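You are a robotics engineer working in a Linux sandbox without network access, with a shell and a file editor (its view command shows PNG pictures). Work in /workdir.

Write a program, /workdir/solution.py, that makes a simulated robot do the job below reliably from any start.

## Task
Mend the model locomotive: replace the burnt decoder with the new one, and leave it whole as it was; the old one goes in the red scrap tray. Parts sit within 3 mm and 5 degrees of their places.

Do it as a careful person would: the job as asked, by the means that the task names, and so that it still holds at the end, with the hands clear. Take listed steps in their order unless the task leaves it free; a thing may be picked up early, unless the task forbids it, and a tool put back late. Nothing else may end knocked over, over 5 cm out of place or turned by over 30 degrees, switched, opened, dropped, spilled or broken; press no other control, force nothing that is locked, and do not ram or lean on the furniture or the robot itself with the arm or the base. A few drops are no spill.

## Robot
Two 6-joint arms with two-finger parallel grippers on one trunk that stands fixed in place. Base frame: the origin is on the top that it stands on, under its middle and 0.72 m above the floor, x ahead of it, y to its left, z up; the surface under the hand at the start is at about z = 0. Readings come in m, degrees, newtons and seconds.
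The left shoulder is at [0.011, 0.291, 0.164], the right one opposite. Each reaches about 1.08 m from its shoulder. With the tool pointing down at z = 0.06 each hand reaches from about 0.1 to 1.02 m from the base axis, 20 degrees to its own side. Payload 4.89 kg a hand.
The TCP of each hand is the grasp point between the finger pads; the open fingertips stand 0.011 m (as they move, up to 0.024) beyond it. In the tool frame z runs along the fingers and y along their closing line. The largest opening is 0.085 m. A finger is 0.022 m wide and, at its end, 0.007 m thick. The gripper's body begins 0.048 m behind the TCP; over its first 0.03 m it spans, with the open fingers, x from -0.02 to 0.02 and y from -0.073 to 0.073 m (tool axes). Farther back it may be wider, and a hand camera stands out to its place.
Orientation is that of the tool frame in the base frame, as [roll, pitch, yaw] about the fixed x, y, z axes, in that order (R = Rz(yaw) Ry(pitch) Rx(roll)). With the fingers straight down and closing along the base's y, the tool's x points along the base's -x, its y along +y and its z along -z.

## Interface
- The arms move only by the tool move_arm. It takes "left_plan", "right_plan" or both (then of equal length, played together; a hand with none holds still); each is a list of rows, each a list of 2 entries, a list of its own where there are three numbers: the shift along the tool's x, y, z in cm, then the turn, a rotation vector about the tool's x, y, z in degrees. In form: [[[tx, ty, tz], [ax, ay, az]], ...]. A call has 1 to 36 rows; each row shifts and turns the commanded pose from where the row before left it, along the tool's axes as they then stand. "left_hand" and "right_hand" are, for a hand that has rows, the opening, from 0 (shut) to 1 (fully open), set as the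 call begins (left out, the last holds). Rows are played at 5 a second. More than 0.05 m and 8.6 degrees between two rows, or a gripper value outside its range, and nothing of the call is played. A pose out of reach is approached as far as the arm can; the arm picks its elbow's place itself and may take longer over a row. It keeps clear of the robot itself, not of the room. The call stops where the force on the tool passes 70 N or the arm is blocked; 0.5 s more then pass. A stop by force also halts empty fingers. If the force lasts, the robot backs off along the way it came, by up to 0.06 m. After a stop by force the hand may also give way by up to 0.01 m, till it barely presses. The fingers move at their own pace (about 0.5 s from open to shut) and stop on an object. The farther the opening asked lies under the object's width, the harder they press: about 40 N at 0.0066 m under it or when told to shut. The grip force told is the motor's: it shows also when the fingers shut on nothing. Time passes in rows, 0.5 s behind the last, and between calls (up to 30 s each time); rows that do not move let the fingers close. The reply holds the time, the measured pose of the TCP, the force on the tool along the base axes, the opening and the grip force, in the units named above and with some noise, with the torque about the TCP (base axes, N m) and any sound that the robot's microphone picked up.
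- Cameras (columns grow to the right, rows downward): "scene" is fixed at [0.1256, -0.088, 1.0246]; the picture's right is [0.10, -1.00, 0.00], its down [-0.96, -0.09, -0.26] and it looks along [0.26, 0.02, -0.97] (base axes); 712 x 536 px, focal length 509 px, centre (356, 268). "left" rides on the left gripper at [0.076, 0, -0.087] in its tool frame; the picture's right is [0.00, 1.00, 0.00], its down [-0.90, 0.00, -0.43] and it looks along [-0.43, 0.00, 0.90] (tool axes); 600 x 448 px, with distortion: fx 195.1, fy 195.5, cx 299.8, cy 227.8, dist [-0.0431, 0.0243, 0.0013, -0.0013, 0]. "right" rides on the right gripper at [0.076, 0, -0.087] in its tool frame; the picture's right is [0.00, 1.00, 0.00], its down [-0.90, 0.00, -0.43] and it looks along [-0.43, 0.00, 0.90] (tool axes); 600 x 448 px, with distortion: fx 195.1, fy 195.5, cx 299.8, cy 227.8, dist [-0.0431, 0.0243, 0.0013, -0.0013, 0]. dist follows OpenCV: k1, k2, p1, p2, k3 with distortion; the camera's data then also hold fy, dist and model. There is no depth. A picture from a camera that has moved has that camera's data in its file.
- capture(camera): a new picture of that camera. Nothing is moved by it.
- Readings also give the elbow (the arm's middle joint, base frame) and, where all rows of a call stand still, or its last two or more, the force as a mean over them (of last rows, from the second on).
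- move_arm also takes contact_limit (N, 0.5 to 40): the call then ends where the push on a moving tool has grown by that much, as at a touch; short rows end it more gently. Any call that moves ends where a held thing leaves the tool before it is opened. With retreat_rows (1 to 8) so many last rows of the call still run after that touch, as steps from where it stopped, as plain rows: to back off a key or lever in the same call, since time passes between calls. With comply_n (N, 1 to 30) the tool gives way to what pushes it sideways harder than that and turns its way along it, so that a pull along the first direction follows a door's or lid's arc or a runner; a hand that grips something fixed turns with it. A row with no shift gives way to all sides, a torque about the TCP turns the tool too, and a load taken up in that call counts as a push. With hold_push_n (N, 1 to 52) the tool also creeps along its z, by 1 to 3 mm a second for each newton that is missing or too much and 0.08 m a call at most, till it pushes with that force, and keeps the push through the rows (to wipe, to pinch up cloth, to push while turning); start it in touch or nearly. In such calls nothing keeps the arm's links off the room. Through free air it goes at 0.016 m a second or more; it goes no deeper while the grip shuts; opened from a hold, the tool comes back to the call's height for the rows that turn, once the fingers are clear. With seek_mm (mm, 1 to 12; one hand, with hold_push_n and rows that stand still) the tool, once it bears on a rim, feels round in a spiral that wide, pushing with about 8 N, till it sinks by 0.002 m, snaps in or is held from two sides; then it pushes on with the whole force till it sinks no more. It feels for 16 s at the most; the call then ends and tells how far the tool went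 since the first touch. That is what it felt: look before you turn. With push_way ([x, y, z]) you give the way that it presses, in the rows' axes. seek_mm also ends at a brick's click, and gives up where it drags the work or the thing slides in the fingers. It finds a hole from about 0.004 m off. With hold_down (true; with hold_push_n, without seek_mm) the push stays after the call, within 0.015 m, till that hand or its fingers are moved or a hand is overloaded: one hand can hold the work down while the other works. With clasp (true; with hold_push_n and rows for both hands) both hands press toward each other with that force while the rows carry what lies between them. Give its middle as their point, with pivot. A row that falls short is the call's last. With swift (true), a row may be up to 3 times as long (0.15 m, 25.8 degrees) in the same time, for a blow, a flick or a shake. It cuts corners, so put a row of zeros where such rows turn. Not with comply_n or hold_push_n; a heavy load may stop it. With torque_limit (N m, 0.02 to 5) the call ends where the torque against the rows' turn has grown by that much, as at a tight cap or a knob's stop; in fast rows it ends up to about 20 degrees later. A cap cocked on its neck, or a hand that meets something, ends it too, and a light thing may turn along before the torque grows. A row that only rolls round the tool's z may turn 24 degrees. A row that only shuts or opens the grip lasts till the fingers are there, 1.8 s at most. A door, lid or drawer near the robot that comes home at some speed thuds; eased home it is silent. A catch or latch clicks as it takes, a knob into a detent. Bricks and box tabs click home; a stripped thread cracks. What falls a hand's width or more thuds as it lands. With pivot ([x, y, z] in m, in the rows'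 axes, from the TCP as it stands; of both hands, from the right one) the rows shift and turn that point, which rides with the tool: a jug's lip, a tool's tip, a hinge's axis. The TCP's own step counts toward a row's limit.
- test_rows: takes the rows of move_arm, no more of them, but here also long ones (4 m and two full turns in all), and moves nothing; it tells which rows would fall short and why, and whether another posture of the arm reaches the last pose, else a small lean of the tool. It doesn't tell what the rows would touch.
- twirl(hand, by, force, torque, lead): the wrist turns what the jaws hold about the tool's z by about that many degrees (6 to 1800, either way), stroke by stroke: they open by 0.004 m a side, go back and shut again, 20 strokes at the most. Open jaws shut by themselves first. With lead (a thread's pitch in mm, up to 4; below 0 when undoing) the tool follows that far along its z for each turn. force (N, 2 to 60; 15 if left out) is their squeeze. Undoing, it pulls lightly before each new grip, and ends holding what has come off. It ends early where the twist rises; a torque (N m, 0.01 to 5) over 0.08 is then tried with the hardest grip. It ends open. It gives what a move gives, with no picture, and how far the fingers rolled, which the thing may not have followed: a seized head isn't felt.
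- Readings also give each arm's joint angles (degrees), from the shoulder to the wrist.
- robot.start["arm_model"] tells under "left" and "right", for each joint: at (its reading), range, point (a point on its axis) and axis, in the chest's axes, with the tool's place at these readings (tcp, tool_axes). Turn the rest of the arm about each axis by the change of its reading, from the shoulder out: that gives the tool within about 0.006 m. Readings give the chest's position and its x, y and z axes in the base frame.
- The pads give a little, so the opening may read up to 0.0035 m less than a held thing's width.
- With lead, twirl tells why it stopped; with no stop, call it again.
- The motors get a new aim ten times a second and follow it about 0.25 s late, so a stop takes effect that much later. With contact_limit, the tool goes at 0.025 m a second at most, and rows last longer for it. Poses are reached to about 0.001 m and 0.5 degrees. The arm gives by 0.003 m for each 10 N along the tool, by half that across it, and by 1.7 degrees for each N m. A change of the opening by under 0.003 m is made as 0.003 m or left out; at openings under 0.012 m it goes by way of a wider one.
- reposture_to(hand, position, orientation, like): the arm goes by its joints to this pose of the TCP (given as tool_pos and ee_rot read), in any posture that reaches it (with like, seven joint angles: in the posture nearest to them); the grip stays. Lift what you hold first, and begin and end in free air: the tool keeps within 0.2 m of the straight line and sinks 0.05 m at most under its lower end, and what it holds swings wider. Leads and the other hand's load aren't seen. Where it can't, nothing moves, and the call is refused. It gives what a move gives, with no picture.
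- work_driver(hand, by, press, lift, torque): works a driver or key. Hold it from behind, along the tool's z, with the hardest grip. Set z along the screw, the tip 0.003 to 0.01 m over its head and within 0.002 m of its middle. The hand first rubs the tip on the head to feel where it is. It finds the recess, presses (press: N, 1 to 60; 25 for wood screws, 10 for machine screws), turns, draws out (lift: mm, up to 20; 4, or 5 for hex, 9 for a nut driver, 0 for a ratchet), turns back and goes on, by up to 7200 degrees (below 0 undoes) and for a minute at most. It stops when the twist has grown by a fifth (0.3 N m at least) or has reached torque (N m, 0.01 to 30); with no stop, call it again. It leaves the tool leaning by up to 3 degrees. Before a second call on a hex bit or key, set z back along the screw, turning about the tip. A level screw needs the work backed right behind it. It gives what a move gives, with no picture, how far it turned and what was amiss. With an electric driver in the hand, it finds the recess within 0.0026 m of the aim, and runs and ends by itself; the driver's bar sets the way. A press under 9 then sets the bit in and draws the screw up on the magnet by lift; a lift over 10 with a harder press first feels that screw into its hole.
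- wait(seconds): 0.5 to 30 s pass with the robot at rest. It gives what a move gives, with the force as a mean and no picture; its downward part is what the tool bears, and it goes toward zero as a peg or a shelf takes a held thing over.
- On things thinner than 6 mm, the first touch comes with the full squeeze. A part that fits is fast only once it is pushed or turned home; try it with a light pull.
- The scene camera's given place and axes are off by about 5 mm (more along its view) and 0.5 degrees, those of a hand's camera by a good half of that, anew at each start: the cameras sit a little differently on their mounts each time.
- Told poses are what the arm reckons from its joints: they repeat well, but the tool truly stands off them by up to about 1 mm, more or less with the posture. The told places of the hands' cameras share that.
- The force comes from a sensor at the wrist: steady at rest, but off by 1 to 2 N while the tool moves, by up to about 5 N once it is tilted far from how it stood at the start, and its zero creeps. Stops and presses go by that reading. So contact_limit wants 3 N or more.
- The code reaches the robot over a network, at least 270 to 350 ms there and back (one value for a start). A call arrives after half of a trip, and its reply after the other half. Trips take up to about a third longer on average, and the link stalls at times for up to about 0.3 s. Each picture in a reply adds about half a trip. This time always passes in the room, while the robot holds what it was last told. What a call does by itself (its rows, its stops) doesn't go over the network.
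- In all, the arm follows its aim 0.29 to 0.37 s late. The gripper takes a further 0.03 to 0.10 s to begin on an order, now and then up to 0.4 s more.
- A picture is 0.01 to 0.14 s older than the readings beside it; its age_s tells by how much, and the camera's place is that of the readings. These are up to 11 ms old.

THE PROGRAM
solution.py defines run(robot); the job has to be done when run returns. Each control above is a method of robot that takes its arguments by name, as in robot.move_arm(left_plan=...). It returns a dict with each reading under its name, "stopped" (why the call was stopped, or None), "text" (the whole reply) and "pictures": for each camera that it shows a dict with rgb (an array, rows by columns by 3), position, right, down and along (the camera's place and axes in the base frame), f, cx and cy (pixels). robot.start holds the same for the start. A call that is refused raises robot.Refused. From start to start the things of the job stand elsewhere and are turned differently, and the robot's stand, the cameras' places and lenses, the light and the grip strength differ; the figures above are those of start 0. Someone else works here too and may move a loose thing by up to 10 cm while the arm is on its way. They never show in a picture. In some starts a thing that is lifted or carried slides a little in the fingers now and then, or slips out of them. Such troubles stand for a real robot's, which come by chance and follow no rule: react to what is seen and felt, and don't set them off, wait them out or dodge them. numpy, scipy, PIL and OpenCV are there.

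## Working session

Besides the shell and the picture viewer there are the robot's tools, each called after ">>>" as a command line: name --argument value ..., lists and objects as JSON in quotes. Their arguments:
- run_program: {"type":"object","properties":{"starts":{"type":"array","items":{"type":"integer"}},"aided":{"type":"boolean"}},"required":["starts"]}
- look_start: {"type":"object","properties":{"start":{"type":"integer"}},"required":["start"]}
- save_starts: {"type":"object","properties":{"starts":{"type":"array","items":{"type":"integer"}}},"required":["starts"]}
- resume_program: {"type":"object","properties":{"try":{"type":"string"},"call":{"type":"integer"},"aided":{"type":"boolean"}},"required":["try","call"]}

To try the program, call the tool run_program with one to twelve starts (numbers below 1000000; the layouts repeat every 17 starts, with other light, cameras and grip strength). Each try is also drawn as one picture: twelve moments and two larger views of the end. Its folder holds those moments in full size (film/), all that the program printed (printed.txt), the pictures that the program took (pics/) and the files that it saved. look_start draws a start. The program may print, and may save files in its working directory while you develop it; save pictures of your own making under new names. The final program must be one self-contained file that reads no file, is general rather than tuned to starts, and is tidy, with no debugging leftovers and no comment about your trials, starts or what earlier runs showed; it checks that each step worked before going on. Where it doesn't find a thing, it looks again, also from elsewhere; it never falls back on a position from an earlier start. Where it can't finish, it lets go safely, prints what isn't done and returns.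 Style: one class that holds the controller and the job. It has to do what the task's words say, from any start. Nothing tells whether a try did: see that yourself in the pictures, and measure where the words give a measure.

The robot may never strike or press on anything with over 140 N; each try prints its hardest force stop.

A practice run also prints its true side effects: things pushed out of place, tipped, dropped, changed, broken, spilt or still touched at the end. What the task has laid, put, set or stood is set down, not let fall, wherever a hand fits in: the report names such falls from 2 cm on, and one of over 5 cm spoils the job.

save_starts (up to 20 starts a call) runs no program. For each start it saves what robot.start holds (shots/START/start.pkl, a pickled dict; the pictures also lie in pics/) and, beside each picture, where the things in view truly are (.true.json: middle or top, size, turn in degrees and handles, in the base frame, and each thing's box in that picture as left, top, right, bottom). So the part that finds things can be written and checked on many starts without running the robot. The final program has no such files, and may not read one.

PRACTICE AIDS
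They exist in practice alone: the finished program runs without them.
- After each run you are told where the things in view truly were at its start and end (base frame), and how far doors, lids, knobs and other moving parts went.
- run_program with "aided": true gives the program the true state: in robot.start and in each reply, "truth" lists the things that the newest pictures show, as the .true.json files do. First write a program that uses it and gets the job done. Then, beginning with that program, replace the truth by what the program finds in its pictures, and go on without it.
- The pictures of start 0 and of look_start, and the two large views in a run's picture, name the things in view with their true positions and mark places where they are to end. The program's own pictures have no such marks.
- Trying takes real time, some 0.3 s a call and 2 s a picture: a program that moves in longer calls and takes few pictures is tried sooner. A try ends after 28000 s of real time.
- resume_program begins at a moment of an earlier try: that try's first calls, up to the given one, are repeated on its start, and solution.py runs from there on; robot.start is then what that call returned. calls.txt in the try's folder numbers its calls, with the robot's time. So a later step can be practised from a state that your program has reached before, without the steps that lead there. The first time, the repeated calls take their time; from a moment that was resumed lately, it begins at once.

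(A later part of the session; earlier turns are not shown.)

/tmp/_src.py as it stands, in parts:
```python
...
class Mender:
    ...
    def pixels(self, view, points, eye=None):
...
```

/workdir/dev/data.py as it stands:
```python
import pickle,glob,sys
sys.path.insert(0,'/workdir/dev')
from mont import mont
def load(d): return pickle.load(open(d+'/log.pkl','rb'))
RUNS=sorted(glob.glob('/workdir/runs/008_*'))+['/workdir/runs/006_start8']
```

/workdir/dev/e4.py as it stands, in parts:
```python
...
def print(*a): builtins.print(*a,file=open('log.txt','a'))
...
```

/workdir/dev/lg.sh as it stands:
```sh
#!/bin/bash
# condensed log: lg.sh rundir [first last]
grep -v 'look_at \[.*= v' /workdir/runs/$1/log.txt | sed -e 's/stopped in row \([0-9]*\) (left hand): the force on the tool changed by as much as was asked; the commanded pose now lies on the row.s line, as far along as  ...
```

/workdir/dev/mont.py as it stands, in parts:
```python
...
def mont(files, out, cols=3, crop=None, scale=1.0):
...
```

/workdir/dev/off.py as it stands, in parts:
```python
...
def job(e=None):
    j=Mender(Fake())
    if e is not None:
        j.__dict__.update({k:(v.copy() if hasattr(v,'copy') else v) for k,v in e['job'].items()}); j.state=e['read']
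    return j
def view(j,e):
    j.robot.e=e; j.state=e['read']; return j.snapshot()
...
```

>>> run_program --starts '[2,3,4,5,6,8,10,11,12,13,14,15]' --aided true

```text
start 2: the program ran to its end; ended at 486 s after 178 calls; force stops 0; side effects: none; picture: runs/010_start2/film.png
truly, at the start (base frame, m): locomotive chassis middle [0.227, -0.057, 0.056], turned -91.0 degrees; engine hood middle [0.226, -0.081, 0.077], turned -91.0 degrees; loco scrap top [0.279, -0.248, 0.004], turned 4.0 degrees; locomotive leaflet middle [0.468, -0.124, 0.133], turned -88.0 degrees; red scrap tray middle [0.279, -0.248, 0.013], turned 4.0 degrees
truly, at the end (base frame, m): locomotive chassis middle [0.227, -0.057, 0.056], turned -91.0 degrees; engine hood middle [0.226, -0.081, 0.077], turned -91.0 degrees; burnt decoder middle [0.279, -0.248, 0.013], turned -89.0 degrees; loco scrap top [0.279, -0.248, 0.004], turned 4.0 degrees; locomotive leaflet middle [0.468, -0.124, 0.133], turned -88.0 degrees; red scrap tray middle [0.279, -0.248, 0.013], turned 4.0 degrees
The new decoder is in, the hood is back on and the old decoder lies in the scrap tray.

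start 3: the program ran to its end; ended at 622 s after 230 calls; force stops 0; side effects: none; picture: runs/010_start3/film.png
truly, at the start (base frame, m): locomotive chassis middle [0.326, -0.002, 0.056], turned -53.0 degrees; new decoder middle [0.32, -0.261, 0.011], turned 80.0 degrees; engine hood middle [0.341, -0.021, 0.077], turned -53.0 degrees; loco scrap top [0.491, -0.247, 0.004], turned -99.0 degrees; locomotive leaflet middle [0.576, 0.059, 0.133], turned -96.0 degrees; red scrap tray middle [0.491, -0.247, 0.013], turned -99.0 degrees; decoder holder middle [0.307, -0.201, 0.006], turned -109.0 degrees
truly, at the end (base frame, m): locomotive chassis middle [0.327, -0.001, 0.056], turned -53.0 degrees; engine hood middle [0.342, -0.02, 0.077], turned -53.0 degrees; burnt decoder middle [0.493, -0.248, 0.013], turned -67.0 degrees; loco scrap top [0.491, -0.247, 0.004], turned -99.0 degrees; decoder holder middle [0.307, -0.201, 0.006], turned -109.0 degrees; locomotive leaflet middle [0.576, 0.059, 0.133], turned -96.0 degrees
Stopped, as the fingers did not shut on the hood. Not done: putting the hood back, checking the scrap tray.

start 4: the program ran to its end; ended at 320 s after 128 calls; force stops 0; side effects: none; picture: runs/010_start4/film.png
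truly, at the start (base frame, m): locomotive chassis middle [0.404, -0.017, 0.056], turned -110.0 degrees; new decoder middle [0.273, -0.214, 0.011], turned 107.0 degrees; engine hood middle [0.396, -0.04, 0.077], turned -110.0 degrees; loco scrap top [0.434, -0.247, 0.004], turned -87.0 degrees; locomotive leaflet middle [0.618, -0.025, 0.133], turned -90.0 degrees; red scrap tray middle [0.434, -0.247, 0.013], turned -87.0 degrees; decoder holder middle [0.311, -0.257, 0.006], turned -77.0 degrees
truly, at the end (base frame, m): locomotive chassis middle [0.404, -0.017, 0.056], turned -110.0 degrees; burnt decoder middle [0.434, -0.248, 0.013], turned -117.0 degrees; loco scrap top [0.434, -0.247, 0.004], turned -87.0 degrees; decoder holder middle [0.311, -0.257, 0.006], turned -77.0 degrees; locomotive leaflet middle [0.618, -0.025, 0.133], turned -90.0 degrees; red scrap tray middle [0.434, -0.247, 0.013], turned -87.0 degrees
The new decoder is in, the hood is back on and the old decoder lies in the scrap tray.

start 5: the program ran to its end; ended at 569 s after 157 calls; force stops 0; side effects: none; picture: runs/010_start5/film.png
truly, at the start (base frame, m): locomotive chassis middle [0.169, 0.039, 0.056], turned -98.0 degrees; new decoder middle [0.114, -0.274, 0.009], turned 64.0 degrees; engine hood middle [0.165, 0.015, 0.077], turned -98.0 degrees; loco scrap top [0.186, -0.288, 0.004], turned -91.0 degrees; locomotive leaflet middle [0.364, -0.127, 0.133], turned -87.0 degrees; red scrap tray middle [0.186, -0.288, 0.013], turned -91.0 degrees
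truly, at the end (base frame, m): locomotive chassis middle [0.168, 0.039, 0.056], turned -98.0 degrees; new decoder middle [0.11, -0.285, 0.009], turned 67.0 degrees; engine hood middle [0.28, 0.221, 0.025], turned -100.0 degrees; burnt decoder middle [0.186, -0.291, 0.013], turned -2.0 degrees; loco scrap top [0.186, -0.288, 0.004], turned -91.0 degrees; locomotive leaflet middle [0.364, -0.127, 0.133], turned -87.0 degrees; red scrap tray middle [0.186, -0.288, 0.013], turned -91.0 degrees
Stopped, as the fingers did not shut on the new decoder. Not done: fitting the new decoder, putting the hood back, checking the scrap tray.

start 6: the program ran to its end; ended at 416 s after 152 calls; force stops 0; side effects: none; picture: runs/010_start6/film.png
truly, at the start (base frame, m): locomotive chassis middle [0.188, -0.037, 0.056], turned -69.0 degrees; new decoder middle [0.259, -0.283, 0.015], turned -69.0 degrees; engine hood middle [0.197, -0.059, 0.077], turned -69.0 degrees; loco scrap top [0.384, -0.2, 0.004], turned -74.0 degrees; locomotive leaflet middle [0.561, -0.082, 0.133], turned -89.0 degrees; red scrap tray middle [0.384, -0.2, 0.013], turned -74.0 degrees; decoder holder middle [0.259, -0.283, 0.006], turned -69.0 degrees
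truly, at the end (base frame, m): locomotive chassis middle [0.188, -0.037, 0.056], turned -69.0 degrees; engine hood middle [0.196, -0.06, 0.077], turned -69.0 degrees; burnt decoder middle [0.384, -0.201, 0.013], turned -74.0 degrees; loco scrap top [0.384, -0.2, 0.004], turned -74.0 degrees; locomotive leaflet middle [0.561, -0.082, 0.133], turned -89.0 degrees; red scrap tray middle [0.384, -0.2, 0.013], turned -74.0 degrees; decoder holder middle [0.259, -0.283, 0.006], turned -69.0 degrees
The new decoder is in, the hood is back on and the old decoder lies in the scrap tray.

start 8: the program ran to its end; ended at 339 s after 128 calls; force stops 0; side effects: none; picture: runs/010_start8/film.png
truly, at the start (base frame, m): locomotive chassis middle [0.285, -0.013, 0.056], turned -67.0 degrees; new decoder middle [0.361, -0.189, 0.011], turned 115.0 degrees; engine hood middle [0.295, -0.035, 0.077], turned -67.0 degrees; loco scrap top [0.485, -0.272, 0.004], turned -116.0 degrees; locomotive leaflet middle [0.554, 0.066, 0.133], turned -107.0 degrees; red scrap tray middle [0.485, -0.272, 0.013], turned -116.0 degrees
truly, at the end (base frame, m): locomotive chassis middle [0.285, -0.013, 0.056], turned -67.0 degrees; engine hood middle [0.295, -0.035, 0.077], turned -66.0 degrees; burnt decoder middle [0.484, -0.272, 0.015], turned -116.0 degrees; loco scrap top [0.485, -0.272, 0.004], turned -116.0 degrees; locomotive leaflet middle [0.554, 0.066, 0.133], turned -107.0 degrees; decoder holder middle [0.361, -0.242, 0.006], turned -80.0 degrees
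The new decoder is in, the hood is back on and the old decoder lies in the scrap tray.

start 10: the program ran to its end; ended at 393 s after 112 calls; force stops 0; side effects: none; picture: runs/010_start10/film.png
truly, at the start (base frame, m): locomotive chassis middle [0.306, -0.003, 0.056], turned -128.0 degrees; new decoder middle [0.257, -0.339, 0.009], turned -24.0 degrees; engine hood middle [0.292, -0.022, 0.077], turned -128.0 degrees; loco scrap top [0.382, -0.256, 0.004], turned -178.0 degrees; locomotive leaflet middle [0.572, -0.102, 0.133], turned -92.0 degrees; red scrap tray middle [0.382, -0.256, 0.013], turned -178.0 degrees; decoder holder middle [0.264, -0.269, 0.006], turned -85.0 degrees
truly, at the end (base frame, m): locomotive chassis middle [0.306, -0.003, 0.056], turned -128.0 degrees; new decoder middle [0.257, -0.339, 0.009], turned -24.0 degrees; engine hood middle [0.24, 0.14, 0.025], turned -120.0 degrees; burnt decoder middle [0.384, -0.256, 0.013], turned -116.0 degrees; loco scrap top [0.382, -0.256, 0.004], turned -178.0 degrees; locomotive leaflet middle [0.572, -0.102, 0.133], turned -92.0 degrees; decoder holder middle [0.264, -0.269, 0.006], turned -85.0 degrees; red scrap tray middle [0.382, -0.256, 0.013], turned -178.0 degrees
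Stopped, as there is no clear way for the arm. Not done: fitting the new decoder, putting the hood back, checking the scrap tray.

start 11: the program ran to its end; ended at 752 s after 277 calls; force stops 0; side effects: none; picture: runs/010_start11/film.png
truly, at the start (base frame, m): locomotive chassis middle [0.278, -0.056, 0.056], turned -128.0 degrees; new decoder middle [0.276, -0.291, 0.008], turned -176.0 degrees; engine hood middle [0.263, -0.075, 0.077], turned -128.0 degrees; loco scrap top [0.394, -0.334, 0.004], turned -82.0 degrees; locomotive leaflet middle [0.566, -0.008, 0.133], turned -94.0 degrees; red scrap tray middle [0.394, -0.334, 0.013], turned -82.0 degrees; decoder holder middle [0.242, -0.242, 0.006], turned -113.0 degrees
truly, at the end (base frame, m): locomotive chassis middle [0.274, -0.058, 0.056], turned -129.0 degrees; engine hood middle [0.259, -0.076, 0.077], turned -129.0 degrees; burnt decoder middle [0.392, -0.335, 0.013], turned -142.0 degrees; loco scrap top [0.394, -0.334, 0.004], turned -82.0 degrees; locomotive leaflet middle [0.566, -0.008, 0.133], turned -94.0 degrees; decoder holder middle [0.242, -0.242, 0.006], turned -113.0 degrees
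Stopped, as the fingers did not shut on the hood. Not done: putting the hood back, checking the scrap tray.

start 12: the simulator could not run this start; take another

start 13: the program ran to its end; ended at 501 s after 210 calls; force stops 0; side effects: none; picture: runs/010_start13/film.png
truly, at the start (base frame, m): locomotive chassis middle [0.327, -0.055, 0.056], turned -87.0 degrees; new decoder middle [0.285, -0.259, 0.008], turned -47.0 degrees; engine hood middle [0.328, -0.079, 0.077], turned -87.0 degrees; loco scrap top [0.4, -0.317, 0.004], turned -89.0 degrees; locomotive leaflet middle [0.566, -0.075, 0.133], turned -90.0 degrees; red scrap tray middle [0.4, -0.317, 0.013], turned -89.0 degrees
truly, at the end (base frame, m): locomotive chassis middle [0.326, -0.055, 0.056], turned -88.0 degrees; engine hood middle [0.326, -0.079, 0.077], turned -88.0 degrees; burnt decoder middle [0.4, -0.318, 0.013], turned -89.0 degrees; loco scrap top [0.4, -0.317, 0.004], turned -89.0 degrees; locomotive leaflet middle [0.566, -0.075, 0.133], turned -90.0 degrees; decoder holder middle [0.241, -0.281, 0.006], turned -69.0 degrees
The new decoder is in, the hood is back on and the old decoder lies in the scrap tray.

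start 14: the program ran to its end; ended at 309 s after 128 calls; force stops 0; side effects: none; picture: runs/010_start14/film.png
truly, at the start (base frame, m): locomotive chassis middle [0.214, -0.022, 0.056], turned -38.0 degrees; new decoder middle [0.271, -0.231, 0.011], turned 161.0 degrees; engine hood middle [0.233, -0.037, 0.077], turned -38.0 degrees; loco scrap top [0.429, -0.17, 0.004], turned -72.0 degrees; locomotive leaflet middle [0.62, -0.034, 0.133], turned -89.0 degrees; red scrap tray middle [0.429, -0.17, 0.013], turned -72.0 degrees
truly, at the end (base frame, m): locomotive chassis middle [0.214, -0.022, 0.056], turned -39.0 degrees; engine hood middle [0.233, -0.037, 0.077], turned -39.0 degrees; burnt decoder middle [0.428, -0.169, 0.013], turned -42.0 degrees; loco scrap top [0.429, -0.17, 0.004], turned -72.0 degrees; red scrap tray middle [0.429, -0.17, 0.013], turned -72.0 degrees; decoder holder middle [0.318, -0.241, 0.006], turned -87.0 degrees; locomotive leaflet middle [0.62, -0.034, 0.133], turned -89.0 degrees
The new decoder is in, the hood is back on and the old decoder lies in the scrap tray.

start 15: the program ran to its end; ended at 671 s after 225 calls; force stops 0; side effects: none; picture: runs/010_start15/film.png
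truly, at the start (base frame, m): locomotive chassis middle [0.279, -0.048, 0.056], turned -142.0 degrees; new decoder middle [0.312, -0.253, 0.009], turned -160.0 degrees; engine hood middle [0.26, -0.063, 0.077], turned -142.0 degrees; loco scrap top [0.402, -0.314, 0.004], turned -84.0 degrees; locomotive leaflet middle [0.569, -0.143, 0.133], turned -90.0 degrees; red scrap tray middle [0.402, -0.314, 0.013], turned -84.0 degrees
truly, at the end (base frame, m): locomotive chassis middle [0.277, -0.046, 0.056], turned -144.0 degrees; engine hood middle [0.257, -0.06, 0.077], turned -144.0 degrees; burnt decoder middle [0.401, -0.315, 0.013], turned -145.0 degrees; loco scrap top [0.402, -0.314, 0.004], turned -84.0 degrees; locomotive leaflet middle [0.569, -0.143, 0.133], turned -90.0 degrees; decoder holder middle [0.24, -0.282, 0.006], turned -81.0 degrees
Stopped, as the hood does not sit true. Not done: putting the hood back, checking the scrap tray.
```

```bash
cd /workdir; grep -H -E '!!|END|TRUTH' runs/010_*/log.txt | cut -c10-220 | head -70
```

```text
start10/log.txt: !! pick new decoder grip([6.2, 0.0, 17.0]h180.0t160.0 [ 0. 20.  0.] o0.030 c0.51): RuntimeError there is no clear way for the arm
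start10/log.txt: !! pick new decoder grip([6.2, 0.0, 17.0]h180.0t160.0 [ 0. 20.  0.] o0.030 c0.54): RuntimeError there is no clear way for the arm
start10/log.txt: !! pick new decoder grip([6.2, 0.0, 17.0]h180.0t160.0 [ 0. 20.  0.] o0.030 c0.50): RuntimeError there is no clear way for the arm
start10/log.txt: !! pick new decoder grip([6.2, 0.0, 17.0]h180.0t160.0 [ 0. 20.  0.] o0.030 c0.53): RuntimeError there is no clear way for the arm
start10/log.txt: !! pick new decoder grip([6.2, 0.0, 17.0]h180.0t160.0 [ 0. 20.  0.] o0.030 c0.51): RuntimeError there is no clear way for the arm
start10/log.txt: !! pick new decoder grip([6.2, 0.0, 17.0]h180.0t160.0 [ 0. 20.  0.] o0.030 c0.53): RuntimeError there is no clear way for the arm
start10/log.txt: !! pick new decoder grip([6.2, 0.0, 17.0]h180.0t160.0 [ 0. 20.  0.] o0.030 c0.51): RuntimeError there is no clear way for the arm
start10/log.txt:END 393.0 calls 112 pics 41 cpu 93
start11/log.txt: !! check_seated hood: RuntimeError the hood does not sit true
start11/log.txt: !! pick hood grip([7.4, 0.0, -6.2]h0.0t50.0 [  0. 130.   0.] o0.052 c1.57): RuntimeError the fingers did not shut on the hood
start11/log.txt: !! pick hood grip([7.6, -24.4, -0.0]h-50.0t90.0 [ 45. -98. -98.] o0.051 c2.91): RuntimeError the hood did not come free
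start11/log.txt: !! check_seated hood: RuntimeError the hood does not sit true
start11/log.txt: !! pick hood None: RuntimeError the fingers find no room round the hood
start11/log.txt: !! pick hood grip([7.4, -0.0, -6.2]h180.0t50.0 [-163.   -0.  -76.] o0.052 c1.56): RuntimeError the fingers did not shut on the hood
start11/log.txt: !! pick hood grip([7.4, -0.0, -6.2]h180.0t50.0 [-163.   -0.  -76.] o0.052 c1.55): RuntimeError the fingers did not shut on the hood
start11/log.txt:END 752.3 calls 277 pics 86 cpu 127
start12/log.txt: !! set_down list90: RuntimeError there is no clear way for the arm
start12/log.txt: !! set_down list90: RuntimeError there is no clear way for the arm
start12/log.txt: !! set_down list90: RuntimeError there is no clear way for the arm
start12/log.txt:      TRUTH moved engine hood [0.141, 0.181, 0.025] -139.0 -> [0.118, 0.259, 0.025] -139.0 0
start12/log.txt: !! pick hood grip([6.5, -0.0, 11.2]h-0.0t150.0 [ -47.   -0. -174.] o0.052 c0.79): RuntimeError there is no clear way for the arm
start12/log.txt:  !! search hood: RuntimeError the hood was not found
start13/log.txt: !! check_seated hood: RuntimeError the hood does not sit true
start13/log.txt: !! check_seated hood: RuntimeError the hood does not sit true
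start13/log.txt:END 500.7 calls 210 pics 66 cpu 38
start14/log.txt:      TRUTH moved engine hood [0.259, 0.12, 0.025] -41.0 -> [0.253, 0.175, 0.025] -39.0 0
start14/log.txt:      TRUTH moved engine hood [0.253, 0.175, 0.025] -39.0 -> [0.247, 0.209, 0.025] -40.0 0
start14/log.txt:END 308.7 calls 128 pics 41 cpu 24
start15/log.txt: !! pick hood grip([7.4, 0.0, 6.2]h180.0t130.0 [ 0. 50.  0.] o0.052 c1.01): RuntimeError the fingers did not shut on the hood
start15/log.txt: !! check_seated hood: RuntimeError the hood does not sit true
start15/log.txt: !! pick hood grip([7.4, 0.0, -6.2]h0.0t50.0 [  0. 130.   0.] o0.052 c1.56): RuntimeError there is no clear way for the arm
start15/log.txt: !! pick hood grip([7.4, 0.0, -6.2]h0.0t50.0 [  0. 130.   0.] o0.052 c1.54): RuntimeError there is no clear way for the arm
start15/log.txt: !! pick hood grip([7.4, 0.0, -6.2]h0.0t50.0 [  0. 130.   0.] o0.052 c1.56): RuntimeError there is no clear way for the arm
start15/log.txt: !! pick hood grip([7.4, 0.0, -6.2]h0.0t50.0 [  0. 130.   0.] o0.052 c1.55): RuntimeError there is no clear way for the arm
start15/log.txt: !! check_seated hood: RuntimeError the hood does not sit true
start15/log.txt:END 670.4 calls 225 pics 72 cpu 170
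start2/log.txt: !! pick new decoder grip([-4.3, 0.0, 24.1]h180.0t170.0 [  0. -10.   0.] o0.030 c1.04): RuntimeError the fingers did not shut on the new decoder
start2/log.txt:      TRUTH moved engine hood [0.26, 0.16, 0.025] -100.0 -> [0.282, 0.252, 0.025] -102.0 0
start2/log.txt: !! pick hood grip([-7.4, 0.0, -6.2]h0.0t50.0 [  -0. -130.   -0.] o0.052 c1.55): RuntimeError the fingers did not shut on the hood
start2/log.txt: !! press_home hood 0.075 0.0015: RuntimeError there is no clear way for the arm
start2/log.txt:END 485.6 calls 178 pics 58 cpu 71
start3/log.txt: !! check_seated hood: RuntimeError the hood does not sit true
start3/log.txt: !! pick hood grip([7.4, -0.0, -6.2]h180.0t50.0 [-163.   -0.  -76.] o0.052 c1.60): RuntimeError the fingers did not shut on the hood
start3/log.txt: !! pick hood None: RuntimeError the fingers find no room round the hood
start3/log.txt: !! check_seated hood: RuntimeError the hood does not sit true
start3/log.txt: !! pick hood grip([7.4, -0.0, -6.2]h180.0t50.0 [-163.   -0.  -76.] o0.052 c1.57): RuntimeError the fingers did not shut on the hood
start3/log.txt: !! pick hood grip([7.4, -0.0, -6.2]h180.0t50.0 [-163.   -0.  -76.] o0.052 c1.55): RuntimeError the fingers did not shut on the hood
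start3/log.txt: !! pick hood grip([7.4, -0.0, -6.2]h180.0t50.0 [-163.   -0.  -76.] o0.052 c1.56): RuntimeError the fingers did not shut on the hood
start3/log.txt:END 622.2 calls 230 pics 74 cpu 86
start4/log.txt:END 319.6 calls 128 pics 41 cpu 25
start5/log.txt: !! pick new decoder grip([0.0, 19.6, 0.0]h-90.0t90.0 [ 69.  69. -69.] o0.042 c0.80): RuntimeError the fingers did not shut on the new decoder
start5/log.txt: !! pick new decoder grip([0.0, 19.6, 0.0]h-90.0t90.0 [ 69.  69. -69.] o0.042 c0.81): RuntimeError the fingers did not shut on the new decoder
start5/log.txt: !! pick new decoder grip([0.0, 19.6, 0.0]h-90.0t90.0 [ 69.  69. -69.] o0.042 c0.81): RuntimeError the fingers did not shut on the new decoder
start5/log.txt:      TRUTH moved new decoder [0.114, -0.274, 0.009] 64.0 -> [0.11, -0.285, 0.009] 66.0 90
start5/log.txt: !! pick new decoder grip([0.0, 19.6, 0.0]h-90.0t90.0 [ 69.  69. -69.] o0.042 c0.81): RuntimeError the fingers did not shut on the new decoder
start5/log.txt: !! pick new decoder grip([0.0, 25.6, -4.5]h90.0t80.0 [ 77.  77. -64.] o0.042 c1.66): RuntimeError the fingers did not shut on the new decoder
start5/log.txt: !! pick new decoder None: RuntimeError the fingers find no room round the new decoder
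start5/log.txt: !! pick new decoder grip([0.0, 19.3, -3.4]h90.0t80.0 [ 77.  77. -64.] o0.038 c0.90): RuntimeError the fingers did not shut on the new decoder
start5/log.txt:END 569.0 calls 157 pics 53 cpu 199
start6/log.txt: !! pick hood grip([8.4, -0.0, -4.8]h180.0t60.0 [-156.   -0.  -90.] o0.052 c2.23): RuntimeError the fingers did not shut on the hood
start6/log.txt: !! pick hood grip([8.4, -0.0, -4.8]h180.0t60.0 [-156.   -0.  -90.] o0.052 c2.22): RuntimeError the fingers did not shut on the hood
start6/log.txt:END 416.0 calls 152 pics 49 cpu 68
start8/log.txt:END 338.4 calls 128 pics 41 cpu 29
```

```bash
cd /workdir && for s in 2 3 6 11 13 15 12; do echo == $s; dev/lg.sh 010_start$s | grep -E "rec hood|check_seated hood|press_home hood" | head -14; done
```

```text
== 2
  rec hood [v11] = True [259.7,153.7,15.6]h-99.1t174.2 TRUE [0.26,0.16,0.025] -100.0 0
    rec hood [v41] = False [259.7,153.7,15.6]h-99.1t174.2 TRUE [0.26,0.16,0.025] -100.0 0
  rec hood [v42] = True [279.5,257.0,14.6]h-102.3t90.2 TRUE [0.282,0.252,0.025] -102.0 0
  rec hood [v42,v43] = True [282.1,252.9,19.5]h-101.9t179.5 TRUE [0.282,0.252,0.025] -102.0 0
  rec hood [v46] = True [282.6,252.8,18.4]h-102.0t0.3 TRUE [0.282,0.252,0.025] -102.0 0
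  rec hood [v46,v47] = True [282.6,252.5,19.0]h-102.0t0.4 TRUE [0.282,0.252,0.025] -102.0 0
 414.8 #153 > press_home hood 0.075 0.0015
 !! press_home hood 0.075 0.0015: RuntimeError there is no clear way for the arm
 424.3 #155 > press_home hood 0.075 0.0015
 454.6 #168 > check_seated hood
   rec hood [v54] = True [226.7,-80.2,70.7]h-90.7t0.3 TRUE [0.226,-0.081,0.077] -91.0 0
   rec hood [v54,v55] = True [226.5,-79.8,71.1]h-90.8t0.5 TRUE [0.226,-0.081,0.077] -91.0 0
 check_seated hood = None [0.227,-0.057,0.056] TRUE [0.226,-0.081,0.077] -91.0 0 (1.6s)
== 3
  rec hood [v11] = True [380.9,160.6,19.1]h-59.4t0.2 TRUE [0.379,0.16,0.025] -59.0 0
  rec hood [v37] = True [380.7,160.8,19.0]h-59.5t0.1 TRUE [0.379,0.16,0.025] -59.0 0
  rec hood [v37,v38] = True [380.6,160.8,19.2]h-59.5t0.7 TRUE [0.379,0.16,0.025] -59.0 0
 306.8 #121 > press_home hood 0.075 0.0015
 335.1 #133 > check_seated hood
   rec hood [v44] = True [342.2,-20.4,71.5]h-52.8t179.8 TRUE [0.341,-0.021,0.077] -53.0 0
   rec hood [v44,v45] = True [342.4,-20.4,71.6]h-52.8t179.4 TRUE [0.341,-0.021,0.077] -53.0 0
 !! check_seated hood: RuntimeError the hood does not sit true
  rec hood [v46] = True [342.4,-20.4,71.6]h-52.6t178.5 TRUE [0.341,-0.021,0.077] -53.0 0
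  rec hood [v46,v47] = True [342.4,-20.4,71.7]h-52.8t178.1 TRUE [0.341,-0.021,0.077] -53.0 0
  rec hood [v50] = True [342.1,-20.4,71.7]h-52.7t179.7 TRUE [0.341,-0.021,0.077] -53.0 0
  rec hood [v50,v51] = True [339.0,-20.7,61.5]h-52.6t158.0 TRUE [0.341,-0.021,0.077] -53.0 0
   rec hood [v52] = True [342.2,-20.3,70.8]h-53.2t1.6 TRUE [0.341,-0.021,0.077] -53.0 0
  rec hood [v53] = True [342.2,-20.6,71.0]h-52.6t0.4 TRUE [0.341,-0.021,0.077] -53.0 0
== 6
  rec hood [v11] = True [279.8,99.6,19.0]h-60.8t179.9 TRUE [0.28,0.1,0.025] -61.0 0
  rec hood [v30] = True [279.5,100.2,19.8]h-60.7t179.7 TRUE [0.28,0.1,0.025] -61.0 0
  rec hood [v30,v31] = True [279.5,100.2,19.8]h-60.7t179.6 TRUE [0.28,0.1,0.025] -61.0 0
  rec hood [v34] = True [279.2,100.0,19.3]h-60.8t179.8 TRUE [0.28,0.101,0.025] -61.0 0
  rec hood [v34,v35] = True [279.0,100.7,19.8]h-60.7t179.4 TRUE [0.28,0.101,0.025] -61.0 0
  rec hood [v38] = True [278.8,100.5,18.6]h-61.1t0.2 TRUE [0.279,0.101,0.025] -61.0 0
  rec hood [v38,v39] = True [278.7,100.9,19.1]h-61.0t0.5 TRUE [0.279,0.101,0.025] -61.0 0
 354.8 #129 > press_home hood 0.075 0.0015
 383.9 #142 > check_seated hood
   rec hood [v45] = True [195.7,-60.2,70.9]h-68.6t0.1 TRUE [0.196,-0.06,0.077] -69.0 0
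   rec hood [v45,v46] = True [195.6,-59.9,71.4]h-68.6t0.2 TRUE [0.196,-0.06,0.077] -69.0 0
 check_seated hood = None [0.188,-0.037,0.056] TRUE [0.196,-0.06,0.077] -69.0 0 (1.6s)
== 11
  rec hood [v11] = True [200.2,80.6,18.8]h-119.9t0.3 TRUE [0.201,0.082,0.025] -120.0 0
  rec hood [v37] = True [200.7,81.0,19.5]h-119.8t179.0 TRUE [0.201,0.082,0.025] -120.0 0
  rec hood [v37,v38] = True [200.7,81.0,19.5]h-119.8t179.5 TRUE [0.201,0.082,0.025] -120.0 0
  rec hood [v43] = True [201.6,101.5,4.0]h-95.8t120.9 TRUE [0.202,0.084,0.049] -120.0 90
  rec hood [v43,v44] = False [201.6,101.5,4.0]h-95.8t120.9 TRUE [0.202,0.084,0.049] -120.0 90
  rec hood [v44] = True [215.1,69.5,43.8]h-27.6t131.3 TRUE [0.202,0.084,0.049] -120.0 90
  rec hood [v44,v45] = True [198.8,78.9,48.8]h-83.9t90.0 TRUE [0.202,0.084,0.049] -120.0 90
  rec hood [v50] = True [200.0,80.1,18.6]h-119.9t0.2 TRUE [0.201,0.081,0.025] -120.0 0
  rec hood [v50,v51] = True [200.3,80.3,18.9]h-119.9t0.8 TRUE [0.201,0.081,0.025] -120.0 0
 442.4 #166 > press_home hood 0.075 0.0015
 470.2 #179 > check_seated hood
   rec hood [v57] = True [265.4,-71.2,76.4]h-128.2t89.9 TRUE [0.262,-0.074,0.077] -129.0 0
   rec hood [v57,v58] = True [260.2,-73.1,71.2]h-128.2t75.7 TRUE [0.262,-0.074,0.077] -129.0 0
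 !! check_seated hood: RuntimeError the hood does not sit true
== 13
  rec hood [v11] = True [340.4,159.6,19.0]h-79.7t179.9 TRUE [0.34,0.161,0.025] -80.0 0
  rec hood [v37] = True [339.2,160.0,18.4]h-79.3t85.6 TRUE [0.34,0.161,0.025] -80.0 0
  rec hood [v37,v38] = True [340.3,160.4,19.0]h-79.8t0.8 TRUE [0.34,0.161,0.025] -80.0 0
 308.6 #126 > press_home hood 0.075 0.0015
 338.3 #139 > check_seated hood
   rec hood [v44] = True [327.4,-79.3,70.9]h-87.7t0.2 TRUE [0.328,-0.079,0.077] -88.0 0
   rec hood [v44,v45] = True [326.7,-79.2,70.8]h-88.9t87.7 TRUE [0.328,-0.079,0.077] -88.0 0
 !! check_seated hood: RuntimeError the hood does not sit true
  rec hood [v46] = True [333.3,-72.0,86.5]h-92.2t156.1 TRUE [0.328,-0.079,0.077] -88.0 0
  rec hood [v46,v47] = True [327.4,-79.0,71.1]h-87.6t0.5 TRUE [0.328,-0.079,0.077] -88.0 0
 372.8 #155 > press_home hood 0.075 0.0015
 398.4 #168 > check_seated hood
   rec hood [v53] = True [327.1,-79.6,70.9]h-87.7t0.2 TRUE [0.327,-0.079,0.077] -88.0 0
   rec hood [v53,v54] = True [326.4,-78.7,71.7]h-87.8t84.5 TRUE [0.327,-0.079,0.077] -88.0 0
== 15
  rec hood [v11] = True [220.5,80.3,18.4]h-140.2t0.5 TRUE [0.221,0.08,0.025] -140.0 0
  rec hood [v30] = True [221.7,79.5,23.2]h-145.2t169.7 TRUE [0.221,0.08,0.025] -140.0 0
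  rec hood [v30,v31] = True [219.8,82.0,18.0]h-140.7t86.2 TRUE [0.221,0.08,0.025] -140.0 0
  rec hood [v36] = True [240.3,99.1,52.3]h-128.5t90.1 TRUE [0.245,0.104,0.049] -127.0 90
  rec hood [v36,v37] = True [241.5,100.7,49.0]h110.5t90.1 TRUE [0.245,0.104,0.049] -127.0 90
  rec hood [v40] = True [241.2,99.9,47.5]h-119.7t89.2 TRUE [0.245,0.104,0.049] -127.0 90
  rec hood [v40,v41] = True [241.6,100.2,48.6]h-48.5t90.0 TRUE [0.245,0.104,0.049] -127.0 90
  rec hood [v46] = True [239.2,99.2,19.0]h-119.7t0.5 TRUE [0.239,0.098,0.025] -120.0 0
  rec hood [v46,v47] = True [239.3,98.6,19.2]h-119.8t1.2 TRUE [0.239,0.098,0.025] -120.0 0
 410.0 #155 > press_home hood 0.075 0.0015
 450.2 #169 > check_seated hood
   rec hood [v53] = True [257.7,-61.5,71.2]h-143.7t179.7 TRUE [0.258,-0.061,0.077] -144.0 0
   rec hood [v53,v54] = True [258.2,-60.9,71.6]h-143.7t179.6 TRUE [0.258,-0.061,0.077] -144.0 0
 !! check_seated hood: RuntimeError the hood does not sit true
== 12
  rec hood [v14] = True [140.9,180.1,18.9]h-139.9t179.7 TRUE [0.141,0.181,0.025] -139.0 0
  rec hood [v33] = True [134.3,239.9,50.1]h-170.0t115.7 TRUE [0.118,0.259,0.025] -139.0 0
   rec hood [v34] = True [134.2,239.9,50.3]h-170.4t115.4 TRUE [0.118,0.259,0.025] -139.0 0
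  rec hood [v35] = True [118.5,258.0,19.8]h-138.7t2.0 TRUE [0.118,0.259,0.025] -139.0 0
  rec hood [v35,v36] = True [118.3,258.2,19.2]h-139.2t1.4 TRUE [0.118,0.259,0.025] -139.0 0
```

```bash
cd /workdir && cat > /tmp/t2.py <<'EOF'
exec(open('/workdir/dev/off.py').read())
ims=[]
for r,ks in (('2',(11,43)),('3',(44,45)),('6',(11,30)),('11',(37,57,43,45)),('13',(45,)),('15',(31,))):
    L=load('/workdir/runs/010_start'+r)
    for k in ks:
        e=L[k]; j=job(e); v=view(j,e); im=v.rgb.astype('u1'); t=e['truth']['engine hood']; c=j.pixels(v,np.array(t['centre']))
        ims.append(cv2.resize(cv2.getRectSubPix(im,(200,200),tuple(map(float,c))),(400,400),interpolation=cv2.INTER_CUBIC))
        u=j.pixels(v,np.array(t['centre'])+Z*0.019).round().astype(int); print(r,k,im[u[1],u[0]],cv2.cvtColor(v.rgb,cv2.COLOR_RGB2HSV)[u[1],u[0]])
    del L
mont(ims,'/tmp/a.png',4)
EOF
python3 /tmp/t2.py
```

```text
2 11 [56 54 54] [0.0000000e+00 3.5714287e-02 5.6000000e+01]
2 43 [72 70 71] [3.3000000e+02 2.7777778e-02 7.2000000e+01]
3 44 [70 61 57] [18.461538    0.18571429 70.        ]
3 45 [53 50 50] [ 0.          0.05660377 53.        ]
6 11 [43 38 35] [22.5         0.18604651 43.        ]
6 30 [28 25 22] [30.          0.21428572 28.        ]
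11 37 [93 88 91] [3.240000e+02 5.376344e-02 9.300000e+01]
11 57 [40 33 32] [ 7.5  0.2 40. ]
11 43 [88 50 33] [18.545456  0.625    88.      ]
11 45 [100  48  17] [ 22.40964   0.83    100.     ]
13 45 [109 105 105] [0.0000000e+00 3.6697246e-02 1.0900000e+02]
15 31 [35 35 36] [2.4000000e+02 2.7777778e-02 3.6000000e+01]
```

View /tmp/a.png

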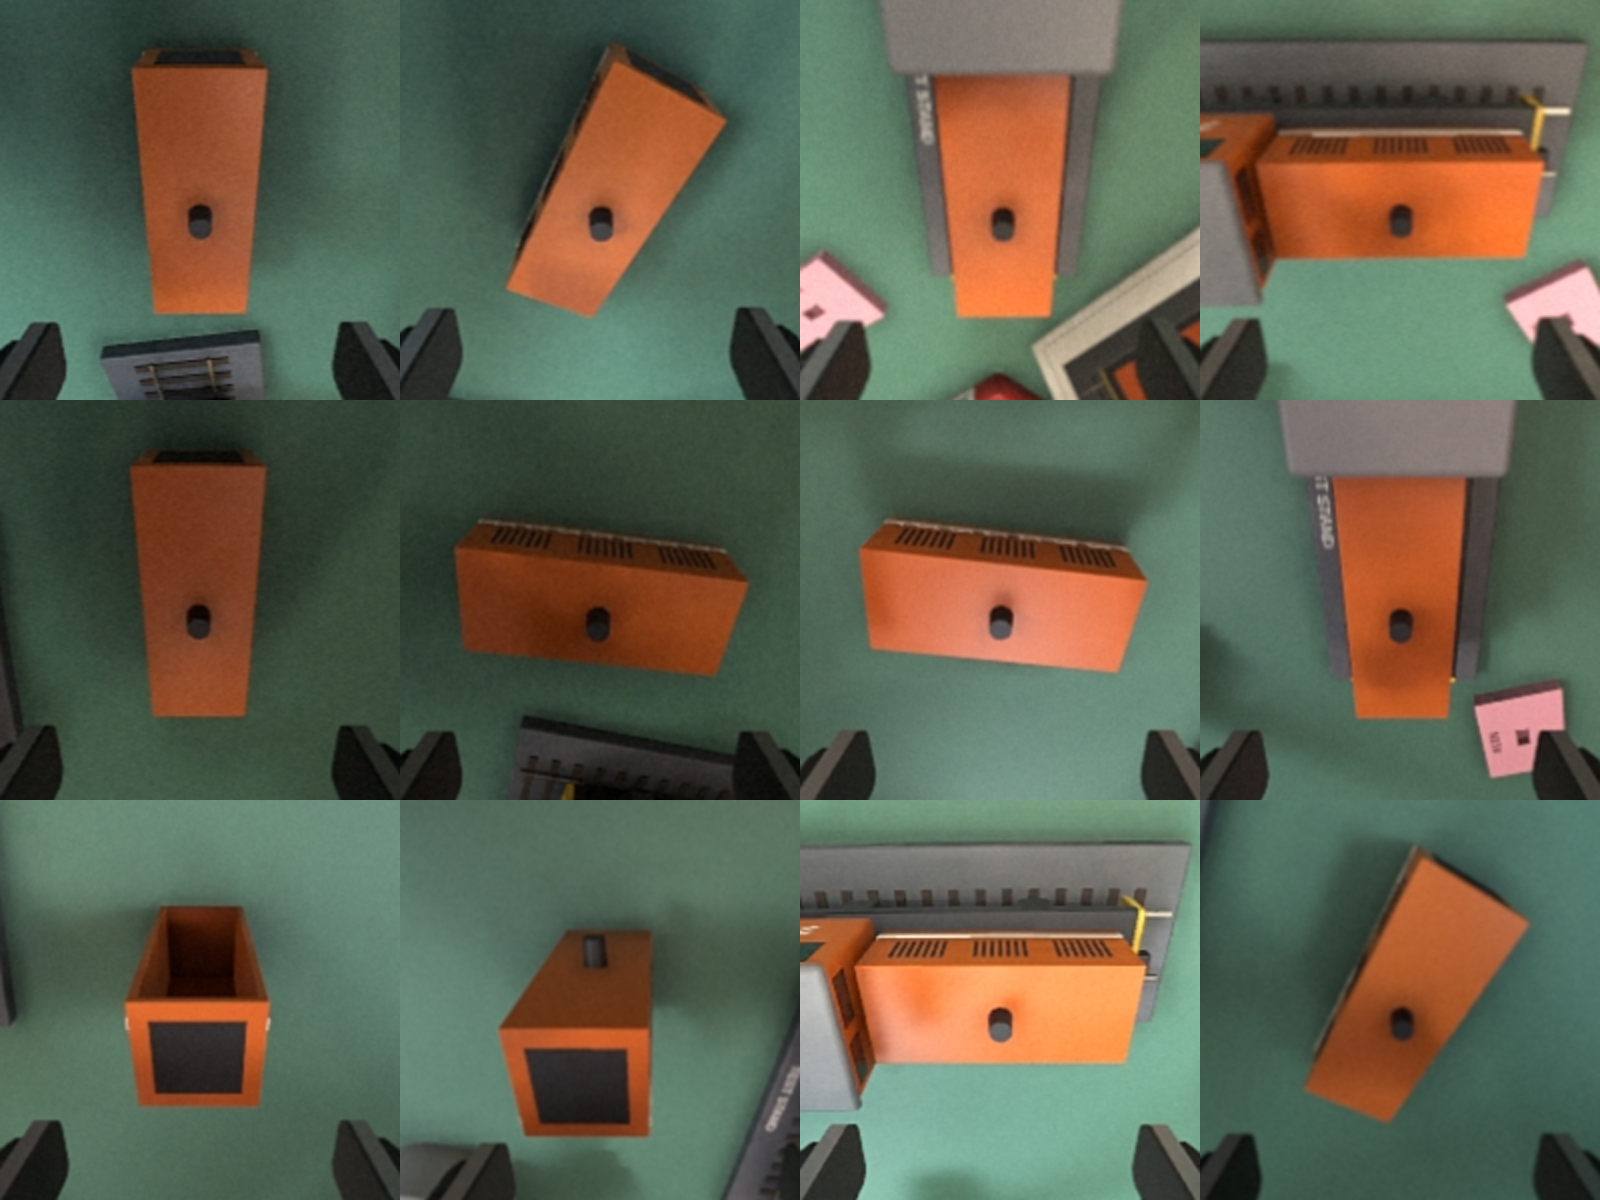

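```bash
cd /workdir && dev/lg.sh 010_start2 | grep -A24 -m1 "> fit_new" | cut -c1-190; echo; dev/lg.sh 010_start5 | grep -A18 -m1 "> fit_new"| cut -c1-190; grep -h settle runs/010_start{4,8,14}/log.txt | cut -c1-80 | head -30
```

```text
139.0 #56 > fit_new_decoder 
 139.0 #56 > examine new 3
  rec new [v20] = True [148.9,-312.3,16.1]h-50.9t1.8 TRUE [0.149,-0.314,0.015] -51.0 0
  rec new [v20,v21] = True [149.3,-312.8,18.0]h-51.0t2.5 TRUE [0.149,-0.314,0.015] -51.0 0
  rec new [v20,v21,v22] = True [148.8,-312.8,17.5]h-51.0t3.6 TRUE [0.149,-0.314,0.015] -51.0 0 (1.0s)
 read_label [v20,v21,v22] = 0.9621 
 best_grip new = None 
 best_grip new list90 = grip([-4.3,0.0,24.1]h180.0t170.0 [  0. -10.   0.] o0.030 c1.04) 
 161.6 #62 > pick new grip([-4.3,0.0,24.1]h180.0t170.0 [  0. -10.   0.] o0.030 c1.04)
  confirm new v23 = None [149.4,-313.4,17.5]h-50.9t3.6 TRUE [0.149,-0.314,0.015] -51.0 0
  settle  = None [-0.31  0.06 11.77] [ 0.48 -0.07  0.05] #67
 !! pick new grip([-4.3,0.0,24.1]h180.0t170.0 [  0. -10.   0.] o0.030 c1.04): RuntimeError the fingers did not shut on the new
182.0 #70 > back_off 
184.0 #71 > fit_new_decoder 
 184.0 #71 > examine new 3
      #72 188.6 {'left_hand': 1.0} ['the right upper arm leant on something,up to 16 N'] [0.1411,-0.3336,0.1027] [0.1,0.0,0.6] 0.0851
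  rec new [v25] = True [149.1,-314.2,15.2]h-50.4t1.6 TRUE [0.149,-0.314,0.015] -51.0 0
  rec new [v25,v26] = True [149.1,-313.8,16.0]h-50.5t1.0 TRUE [0.149,-0.314,0.015] -51.0 0
  rec new [v25,v26,v27] = True [149.5,-312.7,18.0]h-51.1t3.5 TRUE [0.149,-0.314,0.015] -51.0 0 (1.0s)
 read_label [v25,v26,v27] = 0.9253 
 best_grip new = None 
 best_grip new list90 = grip([-0.0,8.2,22.4]h90.0t160.0 [ 16. -16.  89.] o0.042 c1.47) 
 205.9 #78 > pick new grip([-0.0,8.2,22.4]h90.0t160.0 [ 16. -16.  89.] o0.042 c1.47)
  confirm new v28 = None [149.6,-312.7,18.0]h-51.0t3.5 TRUE [0.149,-0.314,0.015] -51.0 0
  settle  = None [ 0.71 -0.08  0.58] [-0.15 -0.03  0.08] #84

172.1 #58 > fit_new_decoder 
 172.1 #58 > examine new 3
  rec new [v20] = True [115.5,-278.4,11.4]h73.6t77.3 TRUE [0.114,-0.274,0.009] 64.0 90
  rec new [v20,v21] = True [115.3,-277.0,14.1]h74.5t77.8 TRUE [0.114,-0.274,0.009] 64.0 90
  rec new [v20,v21,v22] = True [115.9,-275.7,8.8]h64.6t87.7 TRUE [0.114,-0.274,0.009] 64.0 90 (1.0s)
 read_label [v20,v21,v22] = 0 
 best_grip new list90 = grip([0.0,19.6,0.0]h-90.0t90.0 [ 69.  69. -69.] o0.042 c0.80)  (21.5s)
 193.2 #64 > pick new grip([0.0,19.6,0.0]h-90.0t90.0 [ 69.  69. -69.] o0.042 c0.80)
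  confirm new v23 = None [115.6,-275.8,8.8]h64.9t87.7 TRUE [0.114,-0.274,0.009] 64.0 90
  settle  = None [ 0.02 -0.33 14.98] [-0.17 -0.2  -0.12] #69
 !! pick new grip([0.0,19.6,0.0]h-90.0t90.0 [ 69.  69. -69.] o0.042 c0.80): RuntimeError the fingers did not shut on the new
230.4 #72 > back_off 
232.5 #73 > fit_new_decoder 
 232.5 #73 > examine new 3
  rec new [v25] = True [111.7,-273.3,4.8]h68.3t67.6 TRUE [0.114,-0.274,0.009] 64.0 90
  rec new [v25,v26] = True [115.5,-275.9,8.4]h64.6t91.0 TRUE [0.114,-0.274,0.009] 64.0 90
  rec new [v25,v26,v27] = True [115.3,-275.8,8.3]h64.4t92.8 TRUE [0.114,-0.274,0.009] 64.0 90 (1.1s)
 read_label [v25,v26,v27] = 0 
 best_grip new list90 = grip([0.0,19.6,0.0]h-90.0t90.0 [ 69.  69. -69.] o0.042 c0.81)  (20.1s)
  settle  = None [-0.32  0.23  0.03] [0.1  0.28 0.03] #23 (0.0s)
  settle  = None [-0.09  0.23  0.37] [0.27 0.43 0.03] #42 (0.0s)
  settle  = None [-0.08  0.09  0.11] [0.13 0.21 0.14] #70 (0.0s)
  settle  = None [-0.39 -0.12  0.68] [0.14 0.13 0.01] #80 (0.0s)
  settle  = None [-0.01  0.04 -0.2 ] [ 0.01 -0.13 -0.02] #84 (0.0s)
  settle  = None [ 0.61 -0.37  0.59] [0.31 0.26 0.01] #101 (0.0s)
  settle  = None [ 0.68 -0.16  0.04] [ 0.05 -0.14 -0.1 ] #110 (0.0s)
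  settle  = None [ 0.76 -0.6  -0.78] [-0.25  0.29 -0.14] #114 (0.0s)
  settle  = None [-0.08 -0.05 -0.37] [-0.09 -0.04  0.32] #23 (0.0s)
  settle  = None [-0.77  0.63 -0.33] [-0.04  0.09  0.03] #42 (0.0s)
  settle  = None [-0.46 -0.52 -0.1 ] [-0.25 -0.07  0.06] #71 (0.0s)
  settle  = None [-0.32 -0.46  0.75] [ 0.26 -0.43  0.06] #80 (0.0s)
  settle  = None [ 0.41 -0.05 -0.22] [-0.28  0.13  0.06] #84 (0.0s)
  settle  = None [-0.34  0.95 -0.41] [0.05 0.02 0.32] #101 (0.0s)
  settle  = None [ 0.35 -0.58 -0.19] [0.21 0.08 0.26] #110 (0.0s)
  settle  = None [-0.17  0.48 -0.6 ] [-0.18 -0.41 -0.25] #114 (0.0s)
  settle  = None [-0.25 -0.52  1.13] [-0.31  0.25  0.24] #23 (0.0s)
  settle  = None [ 0.52  0.02 -0.53] [-0.05  0.42  0.04] #42 (0.0s)
  settle  = None [-0.06  0.77 -0.29] [-0.02 -0.15  0.1 ] #71 (0.0s)
  settle  = None [-0.3   0.24 -0.08] [0.1  0.2  0.31] #80 (0.0s)
  settle  = None [ 0.28  0.05 -0.71] [ 0.14 -0.1   0.11] #84 (0.0s)
  settle  = None [-0.42 -0.15 -0.06] [-0.12  0.01  0.14] #101 (0.0s)
  settle  = None [0.24 0.08 0.58] [-0.28 -0.35  0.07] #110 (0.0s)
  settle  = None [ 0.04 -0.3  -0.19] [ 0.25 -0.03  0.04] #114 (0.0s)
```

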